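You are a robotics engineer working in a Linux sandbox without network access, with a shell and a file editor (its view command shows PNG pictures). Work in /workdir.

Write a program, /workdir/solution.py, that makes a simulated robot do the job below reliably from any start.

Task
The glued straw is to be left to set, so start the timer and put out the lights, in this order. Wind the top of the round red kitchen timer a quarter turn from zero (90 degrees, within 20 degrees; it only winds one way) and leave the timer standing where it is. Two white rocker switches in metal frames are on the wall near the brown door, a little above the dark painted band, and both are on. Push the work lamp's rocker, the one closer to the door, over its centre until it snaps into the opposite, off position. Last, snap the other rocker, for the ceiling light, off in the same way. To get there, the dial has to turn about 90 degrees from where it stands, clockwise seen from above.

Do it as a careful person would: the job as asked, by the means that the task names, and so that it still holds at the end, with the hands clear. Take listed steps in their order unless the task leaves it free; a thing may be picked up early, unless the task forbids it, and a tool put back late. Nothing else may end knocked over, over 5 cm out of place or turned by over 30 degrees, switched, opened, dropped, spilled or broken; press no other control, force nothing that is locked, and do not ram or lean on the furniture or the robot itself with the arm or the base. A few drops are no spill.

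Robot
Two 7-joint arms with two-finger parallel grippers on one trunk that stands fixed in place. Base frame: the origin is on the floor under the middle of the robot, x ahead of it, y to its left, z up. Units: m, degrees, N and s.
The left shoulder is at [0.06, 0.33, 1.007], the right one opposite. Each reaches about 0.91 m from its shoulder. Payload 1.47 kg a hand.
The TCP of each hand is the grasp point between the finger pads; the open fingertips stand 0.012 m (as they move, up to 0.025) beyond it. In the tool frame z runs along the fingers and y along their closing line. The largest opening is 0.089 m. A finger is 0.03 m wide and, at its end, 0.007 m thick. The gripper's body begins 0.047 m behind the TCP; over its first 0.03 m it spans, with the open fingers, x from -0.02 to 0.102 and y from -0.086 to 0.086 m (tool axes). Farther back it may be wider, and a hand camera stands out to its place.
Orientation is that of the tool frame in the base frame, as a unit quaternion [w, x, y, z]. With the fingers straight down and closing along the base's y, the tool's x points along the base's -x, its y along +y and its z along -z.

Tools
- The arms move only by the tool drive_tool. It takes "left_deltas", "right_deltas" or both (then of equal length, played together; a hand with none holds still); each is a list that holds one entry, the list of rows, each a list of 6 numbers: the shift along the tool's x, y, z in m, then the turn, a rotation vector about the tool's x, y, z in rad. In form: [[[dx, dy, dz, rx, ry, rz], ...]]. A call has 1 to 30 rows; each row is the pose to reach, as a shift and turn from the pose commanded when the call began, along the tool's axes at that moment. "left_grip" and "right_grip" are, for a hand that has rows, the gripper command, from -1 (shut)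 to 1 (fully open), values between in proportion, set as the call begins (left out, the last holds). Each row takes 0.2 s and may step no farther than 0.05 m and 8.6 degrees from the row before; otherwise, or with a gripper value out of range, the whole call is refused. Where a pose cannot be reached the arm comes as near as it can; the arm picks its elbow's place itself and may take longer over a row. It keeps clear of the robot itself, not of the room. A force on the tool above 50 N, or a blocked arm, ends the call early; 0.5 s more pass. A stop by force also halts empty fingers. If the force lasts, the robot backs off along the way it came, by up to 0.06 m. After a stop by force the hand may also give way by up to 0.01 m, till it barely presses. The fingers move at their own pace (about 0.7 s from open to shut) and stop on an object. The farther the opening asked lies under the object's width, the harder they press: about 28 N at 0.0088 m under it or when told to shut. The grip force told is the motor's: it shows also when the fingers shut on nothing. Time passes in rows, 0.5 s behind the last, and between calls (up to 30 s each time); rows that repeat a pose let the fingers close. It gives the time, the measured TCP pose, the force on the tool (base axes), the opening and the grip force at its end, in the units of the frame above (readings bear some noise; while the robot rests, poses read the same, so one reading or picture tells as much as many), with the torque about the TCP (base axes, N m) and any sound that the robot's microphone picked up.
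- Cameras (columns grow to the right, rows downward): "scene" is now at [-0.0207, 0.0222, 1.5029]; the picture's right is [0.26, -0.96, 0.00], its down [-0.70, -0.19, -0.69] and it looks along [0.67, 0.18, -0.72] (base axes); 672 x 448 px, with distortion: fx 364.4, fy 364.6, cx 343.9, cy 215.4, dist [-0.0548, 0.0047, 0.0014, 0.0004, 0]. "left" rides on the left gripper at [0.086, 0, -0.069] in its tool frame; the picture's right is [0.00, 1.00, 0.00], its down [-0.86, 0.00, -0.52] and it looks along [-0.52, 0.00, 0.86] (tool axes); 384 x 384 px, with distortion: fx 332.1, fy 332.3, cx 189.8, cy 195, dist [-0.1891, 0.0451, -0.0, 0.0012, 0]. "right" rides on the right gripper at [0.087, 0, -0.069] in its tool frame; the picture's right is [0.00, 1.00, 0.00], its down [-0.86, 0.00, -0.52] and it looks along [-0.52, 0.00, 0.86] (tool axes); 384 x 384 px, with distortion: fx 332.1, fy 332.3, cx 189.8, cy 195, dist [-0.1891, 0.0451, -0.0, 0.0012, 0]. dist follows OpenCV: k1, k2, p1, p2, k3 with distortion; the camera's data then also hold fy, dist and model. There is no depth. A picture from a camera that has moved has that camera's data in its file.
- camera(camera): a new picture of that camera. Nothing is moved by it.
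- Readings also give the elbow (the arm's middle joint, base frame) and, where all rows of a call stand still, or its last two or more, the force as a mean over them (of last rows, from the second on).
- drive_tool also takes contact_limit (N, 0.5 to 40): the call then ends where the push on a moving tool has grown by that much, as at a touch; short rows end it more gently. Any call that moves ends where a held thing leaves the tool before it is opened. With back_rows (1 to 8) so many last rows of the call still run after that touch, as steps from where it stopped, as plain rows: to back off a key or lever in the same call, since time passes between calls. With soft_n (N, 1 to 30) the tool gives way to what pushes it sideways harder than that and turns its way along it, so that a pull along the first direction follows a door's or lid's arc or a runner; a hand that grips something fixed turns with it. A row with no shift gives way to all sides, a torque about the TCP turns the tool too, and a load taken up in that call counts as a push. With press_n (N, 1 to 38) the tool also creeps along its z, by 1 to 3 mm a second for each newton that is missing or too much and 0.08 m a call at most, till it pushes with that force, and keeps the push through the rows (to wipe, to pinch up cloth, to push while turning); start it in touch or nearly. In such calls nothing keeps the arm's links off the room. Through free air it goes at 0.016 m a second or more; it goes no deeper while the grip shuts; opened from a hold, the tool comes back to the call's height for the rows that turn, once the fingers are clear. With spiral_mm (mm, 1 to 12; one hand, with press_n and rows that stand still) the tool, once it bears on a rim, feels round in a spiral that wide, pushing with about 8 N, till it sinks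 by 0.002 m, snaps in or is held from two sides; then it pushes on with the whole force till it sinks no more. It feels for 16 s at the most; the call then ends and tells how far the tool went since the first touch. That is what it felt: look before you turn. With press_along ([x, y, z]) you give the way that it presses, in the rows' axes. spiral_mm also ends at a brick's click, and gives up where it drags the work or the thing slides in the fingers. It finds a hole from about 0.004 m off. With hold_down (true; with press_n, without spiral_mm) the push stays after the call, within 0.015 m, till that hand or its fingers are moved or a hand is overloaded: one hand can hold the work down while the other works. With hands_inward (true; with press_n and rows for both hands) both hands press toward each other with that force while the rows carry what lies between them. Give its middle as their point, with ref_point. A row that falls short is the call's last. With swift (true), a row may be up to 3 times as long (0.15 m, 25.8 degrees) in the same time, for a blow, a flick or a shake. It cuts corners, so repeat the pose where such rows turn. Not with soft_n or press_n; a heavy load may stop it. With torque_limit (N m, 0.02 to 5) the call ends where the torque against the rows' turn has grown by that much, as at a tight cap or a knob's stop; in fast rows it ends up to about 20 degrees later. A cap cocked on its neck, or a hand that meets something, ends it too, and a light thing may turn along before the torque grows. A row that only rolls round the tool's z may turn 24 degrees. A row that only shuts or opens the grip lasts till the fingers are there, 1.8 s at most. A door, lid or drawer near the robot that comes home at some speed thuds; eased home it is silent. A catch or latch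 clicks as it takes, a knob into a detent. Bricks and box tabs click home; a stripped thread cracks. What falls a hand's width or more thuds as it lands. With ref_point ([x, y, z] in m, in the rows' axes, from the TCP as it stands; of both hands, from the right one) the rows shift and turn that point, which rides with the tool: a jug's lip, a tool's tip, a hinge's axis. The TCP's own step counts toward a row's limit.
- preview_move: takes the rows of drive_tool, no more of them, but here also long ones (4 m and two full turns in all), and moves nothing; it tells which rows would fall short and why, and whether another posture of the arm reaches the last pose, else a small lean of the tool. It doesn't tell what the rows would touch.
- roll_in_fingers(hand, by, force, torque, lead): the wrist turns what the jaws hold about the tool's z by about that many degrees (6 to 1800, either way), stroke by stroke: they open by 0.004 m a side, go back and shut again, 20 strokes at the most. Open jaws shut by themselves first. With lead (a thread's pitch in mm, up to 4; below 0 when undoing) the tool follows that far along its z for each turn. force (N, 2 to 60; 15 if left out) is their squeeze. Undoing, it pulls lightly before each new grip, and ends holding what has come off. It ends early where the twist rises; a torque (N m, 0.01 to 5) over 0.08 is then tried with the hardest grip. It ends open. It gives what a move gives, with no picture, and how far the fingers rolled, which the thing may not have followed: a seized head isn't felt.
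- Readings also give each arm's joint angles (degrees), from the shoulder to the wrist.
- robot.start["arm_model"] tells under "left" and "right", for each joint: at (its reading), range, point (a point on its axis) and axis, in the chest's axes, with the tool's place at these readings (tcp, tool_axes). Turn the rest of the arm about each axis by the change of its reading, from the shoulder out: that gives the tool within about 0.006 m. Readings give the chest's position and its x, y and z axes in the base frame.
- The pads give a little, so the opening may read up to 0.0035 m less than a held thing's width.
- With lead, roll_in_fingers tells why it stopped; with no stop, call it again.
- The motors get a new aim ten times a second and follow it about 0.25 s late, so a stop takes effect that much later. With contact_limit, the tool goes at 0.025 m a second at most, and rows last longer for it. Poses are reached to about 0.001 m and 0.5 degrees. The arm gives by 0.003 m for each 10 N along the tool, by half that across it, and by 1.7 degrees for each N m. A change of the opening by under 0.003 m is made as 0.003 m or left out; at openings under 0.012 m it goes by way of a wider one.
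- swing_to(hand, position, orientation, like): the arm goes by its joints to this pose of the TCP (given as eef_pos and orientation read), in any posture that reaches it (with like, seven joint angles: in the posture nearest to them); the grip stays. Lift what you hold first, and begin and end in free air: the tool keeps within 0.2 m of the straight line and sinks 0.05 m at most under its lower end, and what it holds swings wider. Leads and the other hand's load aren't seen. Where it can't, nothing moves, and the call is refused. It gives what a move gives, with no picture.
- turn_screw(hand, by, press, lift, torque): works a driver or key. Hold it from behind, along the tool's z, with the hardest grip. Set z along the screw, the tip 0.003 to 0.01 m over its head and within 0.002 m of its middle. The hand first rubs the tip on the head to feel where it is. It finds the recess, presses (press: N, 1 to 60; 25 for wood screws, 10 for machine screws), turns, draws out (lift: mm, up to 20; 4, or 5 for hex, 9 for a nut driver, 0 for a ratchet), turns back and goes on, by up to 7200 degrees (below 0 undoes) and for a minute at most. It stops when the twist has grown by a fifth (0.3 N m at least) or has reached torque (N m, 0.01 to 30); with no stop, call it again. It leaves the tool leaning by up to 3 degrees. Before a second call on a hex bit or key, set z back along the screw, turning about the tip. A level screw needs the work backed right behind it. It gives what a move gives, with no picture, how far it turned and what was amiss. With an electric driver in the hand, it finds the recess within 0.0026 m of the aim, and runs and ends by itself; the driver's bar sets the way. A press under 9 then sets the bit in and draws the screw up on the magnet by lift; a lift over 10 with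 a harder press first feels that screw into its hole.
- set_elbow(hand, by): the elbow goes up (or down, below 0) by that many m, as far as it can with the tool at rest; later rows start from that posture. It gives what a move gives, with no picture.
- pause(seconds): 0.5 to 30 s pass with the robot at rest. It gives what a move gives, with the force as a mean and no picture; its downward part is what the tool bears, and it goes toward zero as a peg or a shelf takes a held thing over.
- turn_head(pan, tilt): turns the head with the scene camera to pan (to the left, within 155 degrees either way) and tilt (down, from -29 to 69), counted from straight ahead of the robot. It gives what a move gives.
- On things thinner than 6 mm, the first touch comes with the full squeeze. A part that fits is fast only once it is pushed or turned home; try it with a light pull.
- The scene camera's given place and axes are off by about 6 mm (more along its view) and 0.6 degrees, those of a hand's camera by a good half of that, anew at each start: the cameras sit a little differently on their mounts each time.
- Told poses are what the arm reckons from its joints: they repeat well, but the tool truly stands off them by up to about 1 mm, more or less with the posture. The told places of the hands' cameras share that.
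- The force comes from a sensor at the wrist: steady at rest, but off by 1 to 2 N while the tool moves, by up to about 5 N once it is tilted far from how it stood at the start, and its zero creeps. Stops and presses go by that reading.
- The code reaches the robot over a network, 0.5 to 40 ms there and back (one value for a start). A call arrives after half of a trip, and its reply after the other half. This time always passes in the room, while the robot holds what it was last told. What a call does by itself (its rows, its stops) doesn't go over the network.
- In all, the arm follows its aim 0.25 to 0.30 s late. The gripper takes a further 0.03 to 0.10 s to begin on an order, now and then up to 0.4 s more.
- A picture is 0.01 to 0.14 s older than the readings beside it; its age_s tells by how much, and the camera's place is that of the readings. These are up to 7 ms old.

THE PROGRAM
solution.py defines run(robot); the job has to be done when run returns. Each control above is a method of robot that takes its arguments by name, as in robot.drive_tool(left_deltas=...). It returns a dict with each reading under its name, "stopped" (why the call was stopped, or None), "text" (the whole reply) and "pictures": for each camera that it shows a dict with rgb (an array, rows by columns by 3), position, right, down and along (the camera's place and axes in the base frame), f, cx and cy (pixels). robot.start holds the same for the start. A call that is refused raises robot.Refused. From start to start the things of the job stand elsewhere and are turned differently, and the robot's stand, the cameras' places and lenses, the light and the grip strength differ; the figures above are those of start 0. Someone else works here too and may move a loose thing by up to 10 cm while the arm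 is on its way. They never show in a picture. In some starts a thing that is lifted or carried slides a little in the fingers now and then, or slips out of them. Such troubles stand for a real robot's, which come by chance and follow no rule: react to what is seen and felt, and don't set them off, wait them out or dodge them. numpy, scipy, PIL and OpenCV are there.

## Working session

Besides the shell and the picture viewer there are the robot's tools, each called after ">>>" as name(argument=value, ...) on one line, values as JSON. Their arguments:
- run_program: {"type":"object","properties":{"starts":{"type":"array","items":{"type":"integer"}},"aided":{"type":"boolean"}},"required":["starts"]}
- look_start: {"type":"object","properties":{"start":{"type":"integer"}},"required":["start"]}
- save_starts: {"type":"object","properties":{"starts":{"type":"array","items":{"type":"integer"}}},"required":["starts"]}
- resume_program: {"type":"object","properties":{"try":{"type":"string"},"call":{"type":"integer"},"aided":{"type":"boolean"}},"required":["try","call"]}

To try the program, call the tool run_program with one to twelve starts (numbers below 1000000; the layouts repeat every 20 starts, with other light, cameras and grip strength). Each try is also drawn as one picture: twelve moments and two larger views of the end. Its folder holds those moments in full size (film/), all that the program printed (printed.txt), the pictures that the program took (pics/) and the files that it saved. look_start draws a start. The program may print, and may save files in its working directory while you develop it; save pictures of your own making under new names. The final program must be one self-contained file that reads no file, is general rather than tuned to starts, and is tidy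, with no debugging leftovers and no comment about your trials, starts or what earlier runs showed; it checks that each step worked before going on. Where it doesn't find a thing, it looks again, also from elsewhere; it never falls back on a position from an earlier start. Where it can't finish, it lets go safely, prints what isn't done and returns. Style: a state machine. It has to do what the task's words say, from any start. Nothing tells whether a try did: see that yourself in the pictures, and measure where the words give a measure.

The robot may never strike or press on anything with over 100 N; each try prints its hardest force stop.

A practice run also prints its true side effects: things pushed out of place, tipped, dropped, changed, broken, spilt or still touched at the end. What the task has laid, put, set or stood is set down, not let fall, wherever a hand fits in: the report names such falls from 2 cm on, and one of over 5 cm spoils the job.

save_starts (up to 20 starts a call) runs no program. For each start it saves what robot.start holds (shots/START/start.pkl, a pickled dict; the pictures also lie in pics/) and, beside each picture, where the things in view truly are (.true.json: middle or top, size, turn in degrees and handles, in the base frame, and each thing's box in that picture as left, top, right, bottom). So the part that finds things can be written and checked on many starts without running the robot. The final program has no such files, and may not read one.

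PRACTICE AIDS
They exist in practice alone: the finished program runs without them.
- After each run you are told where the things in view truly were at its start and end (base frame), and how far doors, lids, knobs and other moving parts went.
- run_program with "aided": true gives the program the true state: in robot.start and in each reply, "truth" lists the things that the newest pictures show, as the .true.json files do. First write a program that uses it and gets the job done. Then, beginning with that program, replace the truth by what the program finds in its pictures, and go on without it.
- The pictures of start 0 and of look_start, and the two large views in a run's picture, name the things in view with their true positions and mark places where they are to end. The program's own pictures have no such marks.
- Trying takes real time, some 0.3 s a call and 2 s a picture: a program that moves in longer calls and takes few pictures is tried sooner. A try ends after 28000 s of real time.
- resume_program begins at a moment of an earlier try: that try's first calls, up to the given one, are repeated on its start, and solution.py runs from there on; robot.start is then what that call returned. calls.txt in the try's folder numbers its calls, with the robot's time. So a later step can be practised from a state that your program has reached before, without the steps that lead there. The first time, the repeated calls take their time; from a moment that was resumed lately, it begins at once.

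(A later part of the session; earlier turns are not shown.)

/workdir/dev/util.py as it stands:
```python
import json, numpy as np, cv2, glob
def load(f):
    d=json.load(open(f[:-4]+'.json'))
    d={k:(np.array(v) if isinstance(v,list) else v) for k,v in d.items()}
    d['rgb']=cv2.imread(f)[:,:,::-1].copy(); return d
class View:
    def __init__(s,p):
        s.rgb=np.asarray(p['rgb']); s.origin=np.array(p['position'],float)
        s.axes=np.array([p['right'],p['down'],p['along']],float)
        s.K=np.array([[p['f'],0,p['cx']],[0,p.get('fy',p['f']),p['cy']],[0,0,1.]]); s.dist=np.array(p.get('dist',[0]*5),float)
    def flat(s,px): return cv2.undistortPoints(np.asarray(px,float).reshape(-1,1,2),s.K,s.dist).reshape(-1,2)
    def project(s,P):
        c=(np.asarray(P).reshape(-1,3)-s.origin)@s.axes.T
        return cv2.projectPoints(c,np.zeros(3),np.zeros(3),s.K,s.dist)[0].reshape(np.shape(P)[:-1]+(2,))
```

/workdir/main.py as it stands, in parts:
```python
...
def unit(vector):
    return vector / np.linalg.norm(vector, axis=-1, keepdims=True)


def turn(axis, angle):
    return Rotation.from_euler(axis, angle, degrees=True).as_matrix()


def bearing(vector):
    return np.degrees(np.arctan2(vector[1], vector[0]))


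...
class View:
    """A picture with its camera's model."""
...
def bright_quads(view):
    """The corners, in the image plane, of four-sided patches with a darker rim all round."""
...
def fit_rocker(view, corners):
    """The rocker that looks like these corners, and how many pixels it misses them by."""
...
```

>>> run_program(starts=[0,5,7,13,15,19], aided=true)

```text
start 0: the program ran to its end; ended at 117 s after 81 calls; force stops 0; side effects: none; picture: runs/004_start0/film.png
truly, at the start (base frame, m): dial middle [0.44, 0.067, 0.511], turned to 0.0 degrees (shut 0.0, open 355.0); work lamp switch rocker middle [0.636, -0.05, 1.143], turned to 7.0 degrees (shut -7.0, open 7.0); ceiling light switch rocker middle [0.636, 0.1, 1.143], turned to 7.0 degrees (shut -7.0, open 7.0)
truly, at the end (base frame, m): dial middle [0.441, 0.066, 0.511], turned to 87.5 degrees (shut 0.0, open 355.0); work lamp switch rocker middle [0.636, -0.05, 1.143], turned to -7.0 degrees (shut -7.0, open 7.0); ceiling light switch rocker middle [0.636, 0.1, 1.143], turned to -7.0 degrees (shut -7.0, open 7.0)
truly, parts that move: dial turns from 0 (shut) to 355 (open) degrees: 0 at the start, 0 to 93.1 on the way, 87.5 at the end; work lamp switch rocker turns from -7 (shut) to 7 (open) degrees: 7 at the start, -7 to 7 on the way, -7 at the end; ceiling light switch rocker turns from -7 (shut) to 7 (open) degrees: 7 at the start, -7 to 7 on the way, -7 at the end
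, tilt=np.float64(6.506804604466532))]
   l 6  [0.5852, 0.1023, 1.1633] [25, -13, -4, 122, -118, 10, -60] [-0.5, -0.5, -0.9] 0.12 0.0   105.7
   l 29 {'contact_limit': 6.0} [0.6097, 0.1022, 1.1634] [25, -8, -6, 117, -120, 8, -58] [-1.5, -0.2, -0.7] 0.08 0.0 stopped in row 20 (left hand): the force on the tool changed by as muc ['heard: click'] 110.2
       TRUE ceiling light switch rocker [0.636, 0.1, 1.143] -7.0
   l 3  [0.5849, 0.1024, 1.1626] [25, -13, -4, 122, -118, 10, -60] [-0.2, -0.4, -1.1] 0.1 0.0   111.4
== CHECK_ROCKER 111.4
   l 6  [0.4892, 0.0796, 1.1889] [24, -30, 5, 137, -92, 15, -82] [-0.5, -0.6, -0.8] 0.12 0.0   113.1
     find_rockers [Rocker(centre=array([0.6337, 0.0974, 1.1451]), tilt=np.float64(-4.66024451748976)), Rocker(centre=array([ 0.6334, -0.0457,  1.1456]), tilt=np.float64(-4.844632678782772))]
The ceiling light is off.
== WITHDRAW 113.1
   l 17  [0.3394, 0.3293, 0.9304] [43, -47, -38, 154, -29, 69, -154] [-0.1, -0.9, -0.3] 0.01 0.0   117.1
The job is done.

start 5: the program ran to its end; ended at 133 s after 89 calls; force stops 0; side effects: none; picture: runs/004_start5/film.png
truly, at the start (base frame, m): dial middle [0.431, -0.02, 0.511], turned to 0.0 degrees (shut 0.0, open 355.0); work lamp switch rocker middle [0.586, -0.1, 1.143], turned to 7.0 degrees (shut -7.0, open 7.0); ceiling light switch rocker middle [0.586, 0.05, 1.143], turned to 7.0 degrees (shut -7.0, open 7.0)
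truly, at the end (base frame, m): dial middle [0.432, -0.019, 0.511], turned to 87.8 degrees (shut 0.0, open 355.0); work lamp switch rocker middle [0.586, -0.1, 1.143], turned to -7.0 degrees (shut -7.0, open 7.0); ceiling light switch rocker middle [0.586, 0.05, 1.143], turned to -7.0 degrees (shut -7.0, open 7.0)
truly, parts that move: dial turns from 0 (shut) to 355 (open) degrees: 0 at the start, 0 to 93.9 on the way, 87.8 at the end; work lamp switch rocker turns from -7 (shut) to 7 (open) degrees: 7 at the start, -7 to 7 on the way, -7 at the end; ceiling light switch rocker turns from -7 (shut) to 7 (open) degrees: 7 at the start, -7 to 7 on the way, -7 at the end
r(centre=array([0.5682, 0.0452, 1.1402]), tilt=np.float64(6.5834476922986545))]
   r 6  [0.5209, 0.0401, 1.1593] [-42, -41, 69, 129, -32, -6, -110] [0.3, 0.1, -0.8] -0.01 0.0   119.3
   r 29 {'contact_limit': 6.0} [0.5589, 0.04, 1.1584] [-53, -39, 76, 124, -32, -8, -110] [-1.0, -0.3, -0.5] 0.02 0.0 stopped in row 28 (right hand): the force on the tool changed by as mu ['heard: click'] 125.5
       TRUE dial [0.432, -0.019, 0.511] 88.5
       TRUE ceiling light switch rocker [0.586, 0.05, 1.143] -7.0
   r 4  [0.5214, 0.0401, 1.1591] [-42, -41, 69, 129, -33, -4, -109] [0.1, 0.0, -0.7] 0.0 0.0   126.8
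== CHECK_ROCKER 126.8
   r 6  [0.4249, 0.0621, 1.1845] [-18, -45, 58, 133, -31, 10, -109] [0.3, 0.5, -0.5] -0.06 0.0   128.6
     find_rockers [Rocker(centre=array([0.5701, 0.045 , 1.141 ]), tilt=np.float64(-4.89334304853802))]
The ceiling light is off.
== WITHDRAW 128.6
   r 18  [0.3403, -0.3284, 0.9293] [21, -39, -19, 155, -13, 63, -168] [-0.1, 0.4, -0.1] 0.0 0.0   132.8
The job is done.

start 7: the program ran to its end; ended at 123 s after 83 calls; force stops 0; side effects: none; picture: runs/004_start7/film.png
truly, at the start (base frame, m): dial middle [0.44, -0.2, 0.511], turned to 0.0 degrees (shut 0.0, open 355.0); work lamp switch rocker middle [0.636, -0.1, 1.143], turned to 7.0 degrees (shut -7.0, open 7.0); ceiling light switch rocker middle [0.635, 0.05, 1.143], turned to 7.0 degrees (shut -7.0, open 7.0)
truly, at the end (base frame, m): dial middle [0.441, -0.199, 0.511], turned to 89.1 degrees (shut 0.0, open 355.0); work lamp switch rocker middle [0.636, -0.1, 1.143], turned to -7.0 degrees (shut -7.0, open 7.0); ceiling light switch rocker middle [0.635, 0.05, 1.143], turned to -7.0 degrees (shut -7.0, open 7.0)
truly, parts that move: dial turns from 0 (shut) to 355 (open) degrees: 0 at the start, 0 to 94.6 on the way, 89.1 at the end; work lamp switch rocker turns from -7 (shut) to 7 (open) degrees: 7 at the start, -7 to 7 on the way, -7 at the end; ceiling light switch rocker turns from -7 (shut) to 7 (open) degrees: 7 at the start, -7 to 7 on the way, -7 at the end
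-2.1] -0.08 0.0   107.4
     find_rockers [Rocker(centre=array([0.6205, 0.0456, 1.1445]), tilt=np.float64(5.543946912335574))]
   r 6  [0.5724, 0.0405, 1.1626] [100, -3, -58, 113, -100, 30, -72] [1.0, 1.1, -2.3] -0.13 0.0   109.2
   r 30 {'contact_limit': 6.0} [0.6097, 0.0408, 1.163] [97, 9, -65, 106, -93, 18, -73] [-0.1, 0.5, -1.9] -0.1 0.0 stopped in row 28 (right hand): the force on the tool changed by as mu ['heard: click'] 115.2
       TRUE ceiling light switch rocker [0.635, 0.05, 1.143] -7.0
   r 4  [0.5732, 0.0412, 1.1622] [103, -3, -61, 113, -99, 30, -73] [1.3, 1.1, -2.3] -0.11 0.0   116.6
== CHECK_ROCKER 116.6
   r 6  [0.4769, 0.0654, 1.1896] [108, -18, -45, 120, -97, 54, -79] [1.6, 0.7, -2.4] -0.05 0.0   118.4
     find_rockers [Rocker(centre=array([0.6218, 0.0455, 1.1446]), tilt=np.float64(-5.939025026534154))]
The ceiling light is off.
== WITHDRAW 118.4
   r 19  [0.3411, -0.3307, 0.9304] [74, -76, -55, 150, -53, 94, -130] [0.1, -0.1, 0.0] 0.0 0.0   122.8
The job is done.

start 13: the program ran to its end; ended at 120 s after 79 calls; force stops 0; side effects: none; picture: runs/004_start13/film.png
truly, at the start (base frame, m): dial middle [0.441, 0.097, 0.511], turned to 0.0 degrees (shut 0.0, open 355.0); work lamp switch rocker middle [0.661, -0.237, 1.143], turned to 7.0 degrees (shut -7.0, open 7.0); ceiling light switch rocker middle [0.768, -0.131, 1.143], turned to 7.0 degrees (shut -7.0, open 7.0)
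truly, at the end (base frame, m): dial middle [0.441, 0.096, 0.511], turned to 87.5 degrees (shut 0.0, open 355.0); work lamp switch rocker middle [0.661, -0.237, 1.143], turned to -6.9 degrees (shut -7.0, open 7.0); ceiling light switch rocker middle [0.768, -0.131, 1.143], turned to -7.0 degrees (shut -7.0, open 7.0)
truly, parts that move: dial turns from 0 (shut) to 355 (open) degrees: 0 at the start, 0 to 93.7 on the way, 87.5 at the end; work lamp switch rocker turns from -7 (shut) to 7 (open) degrees: 7 at the start, -6.9 to 7 on the way, -6.9 at the end; ceiling light switch rocker turns from -7 (shut) to 7 (open) degrees: 7 at the start, -7 to 7 on the way, -7 at the end
 [-0.1, -0.5, -0.4] 0.06 0.0   104.1
     find_rockers [Rocker(centre=array([ 0.7492, -0.1166,  1.1415]), tilt=np.float64(5.760425091701444))]
   l 6  [0.7132, -0.0857, 1.1588] [-16, 46, 68, 80, -110, 17, -109] [-0.2, -0.4, -0.4] 0.07 0.0   105.9
       TRUE dial [0.441, 0.096, 0.511] 88.9
   l 29 {'contact_limit': 6.0} [0.744, -0.1176, 1.1605] [-6, 54, 65, 67, -104, 19, -120] [-0.2, -0.4, -0.1] 0.07 0.0  ['heard: click'] 112.3
       TRUE ceiling light switch rocker [0.768, -0.131, 1.143] -7.0
   l 4  [0.7121, -0.0854, 1.1601] [-17, 46, 68, 80, -110, 18, -109] [-0.2, -0.3, -0.3] 0.04 0.0   113.6
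== CHECK_ROCKER 113.6
   l 6  [0.6636, -0.001, 1.1867] [-41, 32, 76, 97, -108, 7, -101] [-0.2, -0.5, -0.1] 0.07 0.0   115.4
     find_rockers [Rocker(centre=array([ 0.7503, -0.1175,  1.1418]), tilt=np.float64(-4.848962107849662))]
The ceiling light is off.
== WITHDRAW 115.4
   l 20  [0.3396, 0.3304, 0.9299] [-118, 61, 129, 152, -43, 81, -140] [0.0, -0.3, 0.1] 0.0 0.0   120.0
The job is done.

start 15: the program ran to its end; ended at 111 s after 79 calls; force stops 0; side effects: none; picture: runs/004_start15/film.png
truly, at the start (base frame, m): dial middle [0.441, 0.097, 0.511], turned to 0.0 degrees (shut 0.0, open 355.0); work lamp switch rocker middle [0.591, -0.167, 1.143], turned to 7.0 degrees (shut -7.0, open 7.0); ceiling light switch rocker middle [0.697, -0.061, 1.143], turned to 7.0 degrees (shut -7.0, open 7.0)
truly, at the end (base frame, m): dial middle [0.443, 0.095, 0.511], turned to 86.3 degrees (shut 0.0, open 355.0); work lamp switch rocker middle [0.591, -0.167, 1.143], turned to -7.0 degrees (shut -7.0, open 7.0); ceiling light switch rocker middle [0.697, -0.061, 1.143], turned to -7.0 degrees (shut -7.0, open 7.0)
truly, parts that move: dial turns from 0 (shut) to 355 (open) degrees: 0 at the start, 0 to 92 on the way, 86.3 at the end; work lamp switch rocker turns from -7 (shut) to 7 (open) degrees: 7 at the start, -7 to 7 on the way, -7 at the end; ceiling light switch rocker turns from -7 (shut) to 7 (open) degrees: 7 at the start, -7 to 7 on the way, -7 at the end
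.693 , -0.0559,  1.1456]), tilt=np.float64(6.056679237195523))]
   l 6  [0.6568, -0.0245, 1.1639] [140, -60, -83, 103, -122, 33, -114] [0.8, -0.6, -0.4] -0.01 0.0   99.4
   l 30 {'contact_limit': 6.0} [0.6766, -0.0447, 1.1646] [146, -61, -86, 96, -121, 33, -116] [0.0, 0.9, 0.0] -0.07 0.0 stopped in row 22 (left hand): the force on the tool changed by as muc ['heard: click'] 104.2
       TRUE ceiling light switch rocker [0.697, -0.061, 1.143] -7.0
   l 3  [0.6571, -0.0252, 1.164] [140, -59, -83, 102, -121, 32, -113] [1.3, -0.4, -0.5] -0.05 0.0   105.4
       TRUE dial [0.443, 0.095, 0.511] 86.9
== CHECK_ROCKER 105.4
   l 6  [0.6073, 0.0604, 1.191] [118, -59, -72, 117, -113, 30, -118] [1.0, -0.3, -0.2] -0.05 0.0   107.1
     find_rockers [Rocker(centre=array([ 0.6935, -0.0567,  1.1459]), tilt=np.float64(-5.7748960571525965))]
The ceiling light is off.
== WITHDRAW 107.1
   l 18  [0.3397, 0.331, 0.9312] [69, -70, -54, 151, -49, 88, -134] [-0.1, -0.2, 0.0] 0.0 0.0   111.2
The job is done.

start 19: the program ran to its end; ended at 121 s after 84 calls; force stops 0; side effects: none; picture: runs/004_start19/film.png
truly, at the start (base frame, m): dial middle [0.497, -0.02, 0.511], turned to 0.0 degrees (shut 0.0, open 355.0); work lamp switch rocker middle [0.836, -0.1, 1.143], turned to 7.0 degrees (shut -7.0, open 7.0); ceiling light switch rocker middle [0.835, 0.05, 1.143], turned to 7.0 degrees (shut -7.0, open 7.0)
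truly, at the end (base frame, m): dial middle [0.5, -0.018, 0.511], turned to 88.7 degrees (shut 0.0, open 355.0); work lamp switch rocker middle [0.836, -0.1, 1.143], turned to -7.0 degrees (shut -7.0, open 7.0); ceiling light switch rocker middle [0.835, 0.05, 1.143], turned to -7.0 degrees (shut -7.0, open 7.0)
truly, parts that move: dial turns from 0 (shut) to 355 (open) degrees: 0 at the start, 0 to 94.2 on the way, 88.7 at the end; work lamp switch rocker turns from -7 (shut) to 7 (open) degrees: 7 at the start, -7 to 7 on the way, -7 at the end; ceiling light switch rocker turns from -7 (shut) to 7 (open) degrees: 7 at the start, -7 to 7 on the way, -7 at the end
nd_rockers [Rocker(centre=array([0.8277, 0.0509, 1.144 ]), tilt=np.float64(6.418279420098885))]
   r 6  [0.7798, 0.0454, 1.1629] [29, 34, -3, 69, -78, 14, -97] [-0.5, -0.4, -0.1] 0.03 0.0   108.5
   r 30 {'contact_limit': 6.0} [0.8094, 0.0468, 1.1617] [26, 42, 1, 59, -71, 15, -106] [-2.1, -0.6, 0.0] 0.0 0.0 stopped in row 23 (right hand): the force on the tool changed by as mu ['heard: click'] 113.5
       TRUE ceiling light switch rocker [0.835, 0.05, 1.143] -7.0
   r 3  [0.78, 0.0458, 1.1624] [29, 34, -4, 68, -79, 13, -95] [-0.5, -0.2, -0.2] 0.02 0.0   114.7
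== CHECK_ROCKER 114.7
   r 6  [0.6841, 0.0716, 1.1906] [38, 18, -4, 86, -86, 21, -87] [-0.9, -0.4, 0.2] 0.02 0.0   116.4
     find_rockers [Rocker(centre=array([0.8284, 0.0511, 1.1444]), tilt=np.float64(-5.379022013845857))]
The ceiling light is off.
== WITHDRAW 116.4
   r 22  [0.3391, -0.3286, 0.9306] [31, -42, -28, 155, -20, 65, -162] [0.0, 0.3, 0.1] 0.01 0.0   121.3
       TRUE dial [0.5, -0.018, 0.511] 88.7
The job is done.
```

```bash
cd /workdir; sed -e 's/Rocker(centre=array//g; s/np.float64//g; s/the force on the tool changed by as mu.//' runs/004_start15/printed.txt | cut -c1-190 | head -125; for s in 0 5 7 13 19; do echo == $s; grep -E "PREVIEW|scale_shift|find_pointer [-0-9]|kitchen|wound|contact_limit': 3" runs/004_start$s/printed.txt | cut -c1-200; done
```

```text
== LOWER_HANDS 0.0
   l 14  [0.3013, 0.1092, 0.9302] [39, -26, 3, 148, 2, 58, -139] [0.4, 0.2, -0.1] 0.01 0.0888   3.4
       TRUE dial [0.441, 0.097, 0.511] 0.0
       TRUE work lamp switch rocker [0.591, -0.167, 1.143] 7.0
       TRUE ceiling light switch rocker [0.697, -0.061, 1.143] 7.0
   r 13  [0.3448, -0.1844, 0.9297] [68, -34, -37, 148, -23, 62, -133] [0.2, 0.0, 0.0] 0.01 0.0888   6.5
== FIND_SWITCHES 6.5
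     find_rockers [([ 0.6214, -0.0537,  1.195 ]), tilt=(6.433918217400598)), ([ 0.5354, -0.1516,  1.1902]), tilt=(5.5874896771629565))]
     find_switch_pair [array([ 0.6258, -0.0541,  1.1926]), array([ 0.5316, -0.1505,  1.1926])]
     find_door None
     find_door [ 0.2991 -0.3884  1.1926]
== MEASURE_SWITCHES 9.1
   r 5  [0.2745, -0.1505, 0.93] [70, -42, -27, 155, -20, 65, -122] [0.2, -0.1, 0.4] 0.02 0.0888   10.6
   l 19  [0.4294, -0.0542, 1.2375] [45, -24, -3, 137, -20, -9, -162] [0.6, 0.2, -0.1] -0.07 0.0888   14.9
     find_rockers [([ 0.5814, -0.1602,  1.148 ]), tilt=(4.394001546934494))]
   l 9  [0.586, 0.0503, 1.1938] [44, -8, -24, 128, -38, -18, -150] [0.8, 0.1, -0.3] -0.08 0.0888   17.3
     find_rockers [([ 0.6919, -0.0555,  1.1459]), tilt=(5.278715526384795))]
   l 18  [0.3401, 0.3295, 0.9285] [40, -46, -35, 155, -27, 67, -156] [0.3, -0.3, 0.3] 0.01 0.0888   21.4
== FIND_TIMER 21.4
     find_timer [0.4515 0.0963 0.5204]
== APPROACH_TIMER 22.8
   l 2 {'left_grip': 1} [0.3402, 0.3294, 0.9287] [40, -46, -35, 155, -27, 67, -156] [0.3, 0.0, 0.2] 0.01 0.0888   23.7
   l 11  [0.416, 0.1321, 0.7696] [141, -28, -115, 139, -44, 38, -166] [0.3, 0.2, 0.3] 0.0 0.0888   26.5
       TRUE kitchen timer [0.441, 0.097, 0.48] 45.0
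       TRUE oak stool [0.441, 0.097, 0.231] 45.0
     find_timer [0.4429 0.0936 0.5254]
   l 7  [0.4283, 0.1091, 0.6362] [158, -54, -135, 126, -77, 36, -144] [0.6, -0.1, 0.0] 0.01 0.0888   28.4
     find_timer [0.443  0.0933 0.525 ]
== INSPECT_TIMER 28.4
   l 11  [0.4136, 0.0928, 0.57] [160, -69, -135, 120, -92, 41, -88] [0.2, 0.1, -0.1] 0.01 0.0888   31.1
     find_timer [0.4455 0.0959 0.5244]
     find_pointer None
   l 14  [0.428, 0.067, 0.5698] [163, -72, -134, 114, -89, 44, -31] [0.2, -0.2, 0.2] 0.0 0.0888   34.5
     find_timer [0.444  0.1007 0.5245]
     find_pointer None
   l 14  [0.4577, 0.0684, 0.5706] [164, -72, -134, 110, -85, 43, 24] [0.6, 0.2, -0.3] 0.0 0.0888   37.8
     find_timer [0.4392 0.1013 0.524 ]
     find_pointer -44.57681114903657
== GRIP_DIAL 37.8
   l 9  [0.4411, 0.0969, 0.5692] [159, -71, -134, 116, -89, 42, -7] [0.6, -0.1, 0.0] 0.0 0.0888   40.1
   l 2 {'left_grip': -1} [0.4411, 0.0969, 0.5692] [159, -71, -134, 116, -89, 42, -7] [0.6, 0.4, 0.2] 0.0 0.0   41.7
   l 20 {'contact_limit': 3.0} [0.4406, 0.0963, 0.5493] [160, -74, -136, 113, -91, 42, -6] [0.1, -0.2, 0.4] 0.01 0.0 stopped in row 12 (left hand):   44.5
   l 3  [0.4406, 0.0972, 0.5692] [159, -71, -134, 116, -89, 43, -7] [0.2, -0.2, -0.3] 0.0 0.0   45.6
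   l 2 {'left_grip': 1} [0.4408, 0.0973, 0.5692] [159, -71, -134, 116, -89, 43, -7] [0.5, -0.3, -0.1] 0.0 0.0888   47.1
   l 11 {'contact_limit': 4.0} [0.4407, 0.0964, 0.5217] [159, -80, -136, 110, -96, 44, -6] [0.3, 0.2, 0.3] 0.0 0.0888   49.8
     find_timer [0.4422 0.1019 0.5243]
   l 2 {'left_grip': -1} [0.4409, 0.0964, 0.522] [159, -80, -136, 110, -96, 44, -6] [0.3, 0.0, 0.2] 0.01 0.0616   51.7
== WIND_DIAL 51.7
   l 28 {'press_n': 15.0} [0.4422, 0.0954, 0.522] [160, -79, -136, 109, -95, 43, -100] [-2.5, 3.8, 15.6] 0.01 0.0616   57.8
       TRUE dial [0.443, 0.095, 0.511] 92.0
       TRUE kitchen timer [0.443, 0.095, 0.48] 43.0
   l 2 {'left_grip': 1} [0.4421, 0.0958, 0.522] [160, -79, -136, 109, -95, 43, -100] [0.5, 0.1, 0.1] -0.01 0.0888   59.5
       TRUE kitchen timer [0.443, 0.095, 0.48] 42.0
     find_timer [0.4478 0.0937 0.5243]
     scale_shift -0.3600132959029363
   l 4  [0.4391, 0.0975, 0.5624] [157, -74, -133, 115, -92, 45, -100] [0.1, -0.2, -0.3] -0.01 0.0888   60.9
   l 3  [0.442, 0.0973, 0.5698] [156, -73, -132, 115, -91, 46, -101] [0.2, 0.1, 0.1] 0.0 0.0888   62.0
== CHECK_DIAL 62.0
   l 25  [0.4397, 0.0963, 0.5689] [156, -74, -131, 116, -92, 47, 19] [0.6, -0.1, 0.2] 0.01 0.0888   67.5
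       TRUE dial [0.443, 0.095, 0.511] 90.7
   l 7  [0.4622, 0.0762, 0.5696] [159, -76, -130, 110, -89, 48, 39] [0.1, -0.6, 0.1] -0.01 0.0888   69.4
     find_timer [0.4406 0.0991 0.5246]
     find_pointer -47.44321153708524
The timer is wound by 92 degrees.
   l 17  [0.4419, 0.0969, 0.5695] [156, -74, -131, 116, -92, 46, -33] [0.2, -0.1, 0.0] 0.0 0.0888   73.3
   l 9  [0.4408, 0.0961, 0.7743] [139, -53, -104, 128, -66, 58, -44] [-0.2, 0.1, 0.0] -0.01 0.0888   75.6
   l 14  [0.341, 0.3299, 0.9307] [75, -77, -55, 150, -53, 95, -130] [0.1, -0.3, -0.2] 0.0 0.0888   78.9
== PUSH_ROCKER 78.9
   l 2 {'left_grip': -1} [0.3411, 0.3299, 0.9307] [75, -77, -55, 150, -53, 95, -130] [0.2, -0.2, -0.1] 0.0 0.0   80.5
   l 19  [0.4864, -0.055, 1.1918] [126, -56, -64, 125, -115, 37, -108] [0.7, -0.2, -0.4] -0.05 0.0   84.8
       TRUE dial [0.443, 0.095, 0.511] 89.0
     find_rockers [([ 0.5854, -0.1617,  1.1453]), tilt=(4.024286755670801))]
   l 6  [0.5511, -0.1276, 1.164] [147, -56, -80, 108, -123, 36, -106] [1.0, -0.3, -0.4] -0.06 0.0   86.5
   l 30 {'contact_limit': 6.0} [0.5722, -0.1492, 1.1643] [154, -56, -85, 102, -123, 35, -108] [0.3, 0.4, 0.4] -0.07 0.0 stopped in row 23 (left hand):  ['heard: click'] 91.6
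       TRUE work lamp switch rocker [0.591, -0.167, 1.143] -7.0
   l 4  [0.5514, -0.1277, 1.1633] [147, -55, -81, 108, -121, 35, -107] [0.7, 0.0, -0.3] -0.07 0.0   92.9
== CHECK_ROCKER 92.9
   l 6  [0.4917, -0.0564, 1.1892] [125, -54, -65, 124, -114, 36, -108] [0.6, -0.3, -0.4] -0.03 0.0   94.6
     find_rockers [([ 0.5874, -0.1638,  1.1458]), tilt=(-5.378675782060313))]
The work lamp is off.
== PUSH_ROCKER 94.6
   l 2 {'left_grip': -1} [0.4918, -0.0565, 1.1892] [125, -54, -65, 124, -114, 36, -108] [0.5, -0.1, -0.6] -0.04 0.0   95.5
   l 8  [0.6072, 0.0612, 1.1911] [118, -60, -71, 117, -112, 30, -120] [0.7, -0.3, -0.5] -0.03 0.0   97.6
     find_rockers [([ 0.693 , -0.0559,  1.1456]), tilt=(6.056679237195523))]
   l 6  [0.6568, -0.0245, 1.1639] [140, -60, -83, 103, -122, 33, -114] [0.8, -0.6, -0.4] -0.01 0.0   99.4
   l 30 {'contact_limit': 6.0} [0.6766, -0.0447, 1.1646] [146, -61, -86, 96, -121, 33, -116] [0.0, 0.9, 0.0] -0.07 0.0 stopped in row 22 (left hand):  ['heard: click'] 104.2
       TRUE ceiling light switch rocker [0.697, -0.061, 1.143] -7.0
   l 3  [0.6571, -0.0252, 1.164] [140, -59, -83, 102, -121, 32, -113] [1.3, -0.4, -0.5] -0.05 0.0   105.4
       TRUE dial [0.443, 0.095, 0.511] 86.9
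== CHECK_ROCKER 105.4
   l 6  [0.6073, 0.0604, 1.191] [118, -59, -72, 117, -113, 30, -118] [1.0, -0.3, -0.2] -0.05 0.0   107.1
     find_rockers [([ 0.6935, -0.0567,  1.1459]), tilt=(-5.7748960571525965))]
The ceiling light is off.
== WITHDRAW 107.1
   l 18  [0.3397, 0.331, 0.9312] [69, -70, -54, 151, -49, 88, -134] [-0.1, -0.2, 0.0] 0.0 0.0   111.2
The job is done.
                                                                                                                                                                                              
== 0
       TRUE kitchen timer [0.44, 0.067, 0.48] 90.0
     find_pointer 0.1174509169560291
   l 20 {'contact_limit': 3.0} [0.4408, 0.0672, 0.5494] [52, 58, -12, 114, 48, 13, -94] [-0.2, 0.0, -0.2] -0.01 0.0 stopped in row 10 (left hand): the force on the tool changed by as muc  48.2
       TRUE kitchen timer [0.441, 0.066, 0.48] 89.0
     scale_shift -0.061204208106014235
     find_pointer -1.084964514106598
The timer is wound by 93 degrees.
== 5
       TRUE kitchen timer [0.431, -0.02, 0.48] 90.0
   r 20 {'contact_limit': 3.0} [0.431, -0.0195, 0.5496] [27, 58, 9, 111, -35, 13, -121] [0.0, 0.4, 0.5] 0.0 0.0 stopped in row 16 (right hand): the force on the tool changed by as mu  60.0
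       TRUE kitchen timer [0.432, -0.019, 0.48] 90.0
       TRUE kitchen timer [0.432, -0.019, 0.48] 89.0
     scale_shift -0.48863740737360395
     scale_shift 0.9928335641973476
The timer is wound by 94 degrees.
== 7
       TRUE kitchen timer [0.44, -0.2, 0.48] 90.0
     find_pointer -0.034363872953550256
   PREVIEW right hand would fall short: row 1, 2 (row 1: joint 2, 7 at its end (1 is at the shoulder); short by 0.021 m and 61.0 degrees; another posture of the arm reaches the last pose)
   PREVIEW right hand would fall short: row 1, 2, 3 (row 1: joint 2, 7 at its end (1 is at the shoulder); short by 0.018 m and 51.0 degrees; another posture of the arm reaches the last pose)
   r 20 {'contact_limit': 3.0} [0.441, -0.2, 0.5491] [150, -66, -144, 121, -93, 33, -96] [-0.1, -0.7, 0.4] 0.0 0.0 stopped in row 15 (right hand): the force on the tool changed by as mu  53.7
       TRUE kitchen timer [0.441, -0.199, 0.48] 91.0
     scale_shift -0.19327828572213157
     find_pointer 0.5036957297456996
The timer is wound by 95 degrees.
== 13
       TRUE kitchen timer [0.441, 0.097, 0.48] 45.0
     find_pointer -45.539208194279574
   l 20 {'contact_limit': 3.0} [0.4406, 0.097, 0.5494] [-11, 66, 34, 113, -83, 31, -7] [0.1, 0.1, 0.5] 0.0 0.0 stopped in row 20 (left hand): the force on the tool changed by as muc  47.6
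       TRUE kitchen timer [0.441, 0.096, 0.48] 45.0
     scale_shift -0.2757856158458285
     find_pointer -46.00974118991234
The timer is wound by 94 degrees.
== 19
       TRUE kitchen timer [0.497, -0.02, 0.48] 90.0
     find_pointer -0.1813159111342345
   r 20 {'contact_limit': 3.0} [0.4977, -0.0184, 0.5494] [38, 62, -2, 100, 6, 18, -156] [-0.3, 0.0, 0.5] 0.02 0.0 stopped in row 12 (right hand): the force on the tool changed by as mu  55.0
       TRUE kitchen timer [0.5, -0.018, 0.48] 90.0
     scale_shift -0.43927678553404803
     find_pointer -0.25353057670253065
The timer is wound by 94 degrees.
```

View /workdir/runs/004_start15/film.png

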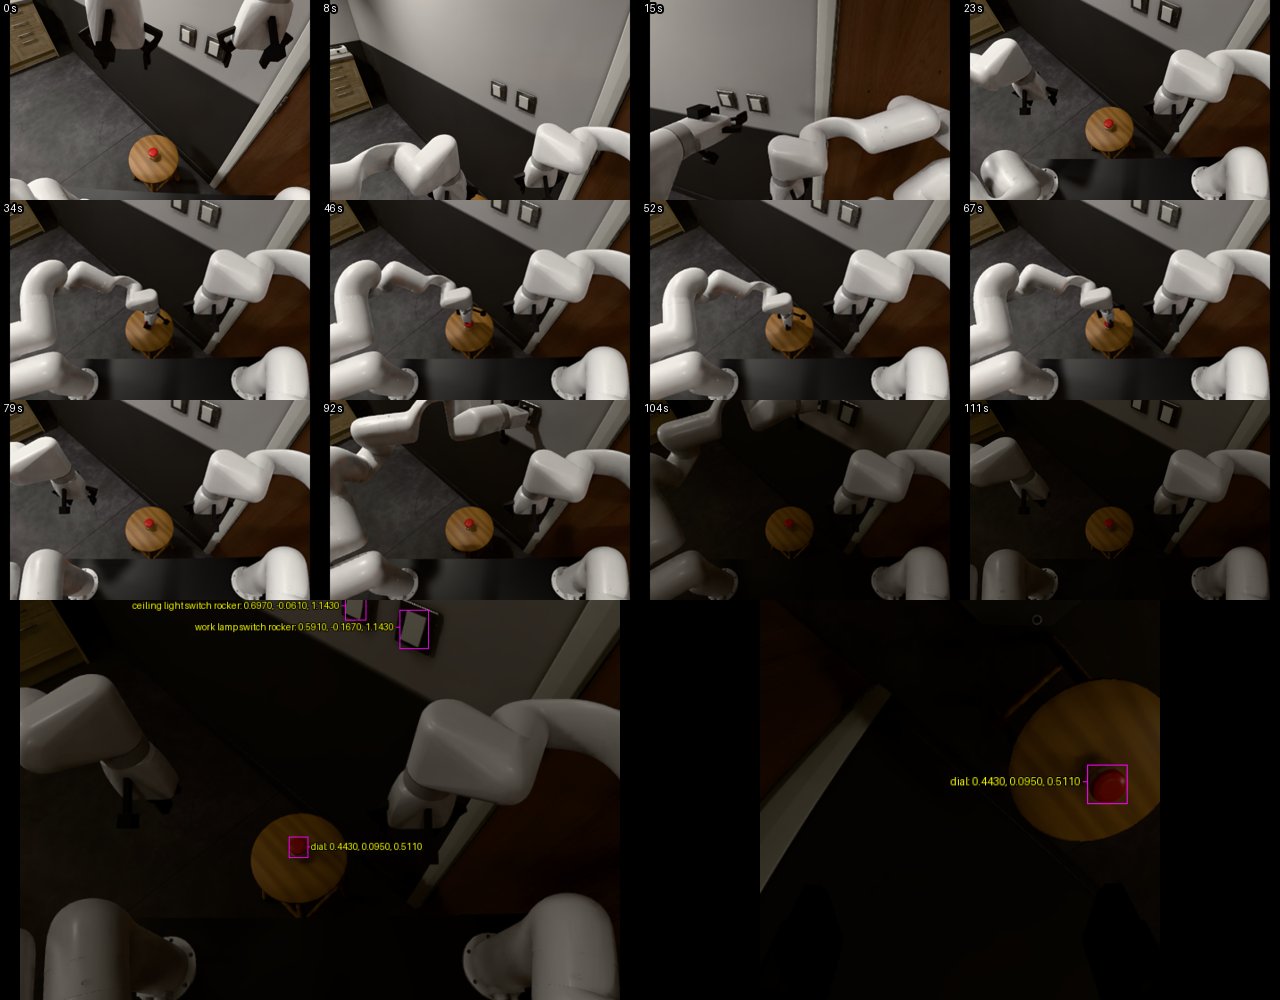

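```bash
cd /workdir; cat > dev/cal2.py <<'EOF'
import sys,time; sys.path[:0]=['dev','.']
from util import load
import main as M, numpy as np, glob, json, re
from scipy.optimize import least_squares
np.set_printoptions(precision=4,suppress=True,linewidth=200)
obs=[];cams=[]
for f in sorted(glob.glob('runs/*/pics/*.png')):
    if '/000_' in f or 'scene' in f: continue
    s=int(re.search(r'start(\d+)',f)[1]); T=json.load(open(f'shots/{s%20}/pics/000_scene.true.json'))['things']
    v=M.View(load(f))
    if abs(v.axes[2,2])>0.6: continue
    for t in T[1:3]:
        c=[(M.fit_rocker(v,q),q) for q in M.bright_quads(v)]
        c=[(m,r,q) for (r,m),q in c if np.linalg.norm(r.centre-t['centre'])<0.04]
        if not c: continue
        m,r,q=min(c,key=lambda a:a[0])
        if abs((r.centre-v.origin)@np.array(t['axis']))>0.04: continue
        rays=v.rays(q); sight=M.unit(rays.mean(0)); left=M.unit(np.cross(M.UP,sight))
        q=q[np.argsort(np.arctan2(rays@np.cross(sight,left),rays@left))]
        k=(s,'left' in f)
        if k not in cams: cams.append(k)
        obs.append((v,q,t,np.sign(r.tilt),cams.index(k),f,m,r))
def res(x):
    W,H,d,tl=x[:4]; o=[]
    for v,q,t,sg,k,*_ in obs:
        e=x[4+5*k:9+5*k]
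        yaw=M.bearing(np.array(t['axis']))+90
        P=np.array(t['pivot'])+(np.array([(1,-1,-1),(1,1,-1),(1,1,1),(1,-1,1)])*(-0.0034,W/2,H/2))@M.turn('ZY',(yaw,-tl*sg)).T
        c=(P-v.origin)@v.axes.T-e[:3]
        c=c@M.turn('xy',np.degrees(e[3:]))
        o.append(((c[:,:2]/c[:,2:]-q)*v.focal).ravel())
    return np.r_[np.concatenate(o),(x[4:].reshape(-1,5)/[.004,.004,.02,.006,.006]).ravel()*0.3]
o=least_squares(res,np.r_[0.043,0.055,0,7,np.zeros(5*len(cams))],x_scale='jac',loss='soft_l1',f_scale=0.5)
print(o.x[:4],o.fun.std())
for k,c in enumerate(cams): print(c,o.x[4+5*k:9+5*k])
for v,q,t,sg,k,f,m,r in obs: print(f[5:],round(m,2),round(r.tilt,1),r.centre-t['centre'],round(v.rgb.mean()))
EOF
python3 dev/cal2.py; for s in 0 5 7 13 15 19; do grep -E "find_timer" runs/004_start$s/printed.txt | tr -d '\n' | sed 's/ *find_timer//g'; echo; done
```

```text
[  0.0438   0.0562 368.4113   7.0904] 0.757511509024213
(0, False) [ 0.0068  0.0013 -0.0074  0.0009 -0.0034]
(0, True) [ 0.0009 -0.0001 -0.0114 -0.0016 -0.0023]
(13, True) [ 0.0014  0.0009  0.0106  0.0148 -0.0011]
(15, True) [ 0.0033 -0.0007 -0.0072  0.0042 -0.0108]
(19, False) [ 0.0005 -0.0022 -0.0063 -0.0067 -0.0006]
(5, False) [ 0.005  -0.002   0.0039 -0.009  -0.003 ]
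(7, False) [ 0.0041 -0.0034  0.0012 -0.0012  0.0001]
002_start0/pics/019_right.png 0.15 9.9 [-0.0088 -0.0055 -0.0023] 120
002_start0/pics/022_right.png 0.22 8.7 [-0.0021 -0.0062 -0.0016] 86
002_start0/pics/025_right.png 0.21 8.4 [-0.0011 -0.006  -0.0008] 95
003_start0/pics/042_right.png 0.16 7.2 [-0.0079 -0.0052 -0.0019] 116
003_start0/pics/058_right.png 0.09 -5.6 [-0.0065 -0.0059 -0.0003] 66
003_start0/pics/061_right.png 0.14 9.2 [-0.0076 -0.0059 -0.002 ] 83
003_start0/pics/071_right.png 1.78 14.8 [-0.0233 -0.005  -0.0023] 30
004_start0/pics/011_left.png 0.19 2.9 [-0.0056 -0.0022  0.0027] 110
004_start0/pics/015_left.png 0.25 5.1 [-0.0053 -0.0032  0.0014] 101
004_start0/pics/076_left.png 0.25 6.4 [-0.0042 -0.0025  0.0014] 98
004_start0/pics/083_left.png 0.15 -4.6 [-0.0023 -0.0024  0.0022] 71
004_start0/pics/089_left.png 0.26 6.5 [-0.0041 -0.0025  0.0015] 75
004_start0/pics/096_left.png 0.2 -4.7 [-0.0023 -0.0026  0.0021] 34
004_start13/pics/013_left.png 0.37 2.5 [-0.0192  0.0174  0.0012] 120
004_start13/pics/017_left.png 0.32 5.3 [-0.0194  0.014  -0.0014] 100
004_start13/pics/074_left.png 0.28 4.6 [-0.017   0.0162 -0.0013] 97
004_start13/pics/081_left.png 0.29 -4.9 [-0.0159  0.0147 -0.0007] 61
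004_start13/pics/087_left.png 0.2 5.8 [-0.0188  0.0144 -0.0015] 78
004_start13/pics/094_left.png 0.34 -4.8 [-0.0177  0.0135 -0.0012] 36
004_start15/pics/013_left.png 0.28 4.4 [-0.0096  0.0068  0.005 ] 129
004_start15/pics/017_left.png 0.29 5.3 [-0.0051  0.0055  0.0029] 121
004_start15/pics/074_left.png 0.27 4.0 [-0.0056  0.0053  0.0023] 109
004_start15/pics/081_left.png 0.12 -5.4 [-0.0036  0.0032  0.0028] 80
004_start15/pics/087_left.png 0.28 6.1 [-0.004   0.0051  0.0026] 90
004_start15/pics/094_left.png 0.25 -5.8 [-0.0035  0.0043  0.0029] 48
004_start19/pics/011_right.png 0.29 0.9 [-0.013   0.0007  0.0024] 157
004_start19/pics/014_right.png 0.3 4.3 [-0.011   0.0018  0.0015] 136
004_start19/pics/018_right.png 0.28 6.6 [-0.0087  0.0005  0.0009] 140
004_start19/pics/079_right.png 0.28 5.2 [-0.0092  0.0011  0.0008] 122
004_start19/pics/086_right.png 0.24 -5.3 [-0.0076  0.0007  0.0014] 83
004_start19/pics/092_right.png 0.27 6.4 [-0.0073  0.0009  0.001 ] 101
004_start19/pics/099_right.png 0.2 -5.4 [-0.0066  0.0011  0.0014] 44
004_start5/pics/011_right.png 0.33 2.3 [-0.0189 -0.0046 -0.0004] 138
004_start5/pics/014_right.png 0.44 5.2 [-0.0175 -0.003  -0.0018] 105
004_start5/pics/018_right.png 0.29 6.5 [-0.0182 -0.0051 -0.0029] 114
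004_start5/pics/085_right.png 0.32 6.0 [-0.0183 -0.0047 -0.0025] 102
004_start5/pics/092_right.png 0.26 -5.4 [-0.0169 -0.005  -0.002 ] 77
004_start5/pics/098_right.png 0.29 6.6 [-0.0178 -0.0048 -0.0028] 94
004_start5/pics/105_right.png 0.27 -4.9 [-0.0159 -0.005  -0.002 ] 37
004_start7/pics/011_right.png 0.17 3.5 [-0.0174 -0.0034  0.0026] 109
004_start7/pics/015_right.png 0.25 5.7 [-0.0152 -0.0043  0.0014] 94
004_start7/pics/079_right.png 0.27 5.1 [-0.0161 -0.0044  0.0012] 92
004_start7/pics/086_right.png 0.17 -5.5 [-0.0141 -0.0043  0.0019] 60
004_start7/pics/092_right.png 0.3 5.5 [-0.0145 -0.0044  0.0015] 65
004_start7/pics/099_right.png 0.26 -5.9 [-0.0132 -0.0045  0.0016] 33
 [0.4348 0.0721 0.5302] [0.4441 0.065  0.522 ] [0.4438 0.0659 0.5216] [0.4444 0.0667 0.5206] [0.443  0.0704 0.5213] [0.439  0.0712 0.5212] [0.4362 0.068  0.5217] [0.4409 0.0716 0.5207] [0.4449 0.0658 0.521 ] [0.4369 0.0675 0.5215]
 [ 0.4477 -0.0204  0.5314] [ 0.4272 -0.0243  0.5331] [ 0.4275 -0.0234  0.5325] [ 0.4278 -0.0228  0.5324] [ 0.4261 -0.0182  0.533 ] [ 0.4294 -0.0151  0.5332] [ 0.4319 -0.0243  0.5331] [ 0.4295 -0.0241  0.5331] [ 0.4262 -0.0208  0.5323] [ 0.428  -0.0231  0.5327] [ 0.4281 -0.0158  0.5326] [ 0.4276 -0.0152  0.5335] [ 0.4275 -0.0152  0.5335]
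 [ 0.4508 -0.1983  0.5179] [ 0.4414 -0.2037  0.5312] [ 0.4421 -0.2037  0.5311] [ 0.4428 -0.2036  0.5313] [ 0.4376 -0.2032  0.5318] [ 0.4359 -0.1997  0.5311] [ 0.4385 -0.1955  0.5322] [ 0.4422 -0.2038  0.5319] [ 0.4375 -0.2005  0.5316] [ 0.4396 -0.1951  0.532 ]
 [0.4353 0.1051 0.5209] [0.4371 0.0994 0.5418] [0.4366 0.1    0.5411] [0.4362 0.0959 0.5408] [0.4402 0.0921 0.54  ] [0.445  0.0936 0.5402] [0.4422 0.0928 0.5396] [0.4371 0.0962 0.5399] [0.4468 0.0943 0.5403]
 [0.4515 0.0963 0.5204] [0.4429 0.0936 0.5254] [0.443  0.0933 0.525 ] [0.4455 0.0959 0.5244] [0.444  0.1007 0.5245] [0.4392 0.1013 0.524 ] [0.4422 0.1019 0.5243] [0.4478 0.0937 0.5243] [0.4406 0.0991 0.5246]
 [ 0.5003 -0.0235  0.5231] [ 0.4996 -0.0206  0.5238] [ 0.5001 -0.0204  0.5246] [ 0.5005 -0.0201  0.5244] [ 0.498  -0.0224  0.5248] [ 0.4948 -0.0218  0.5244] [ 0.4942 -0.0183  0.5244] [ 0.5006 -0.0199  0.5248] [ 0.4992 -0.0203  0.5249] [ 0.4967 -0.0161  0.5246]
```

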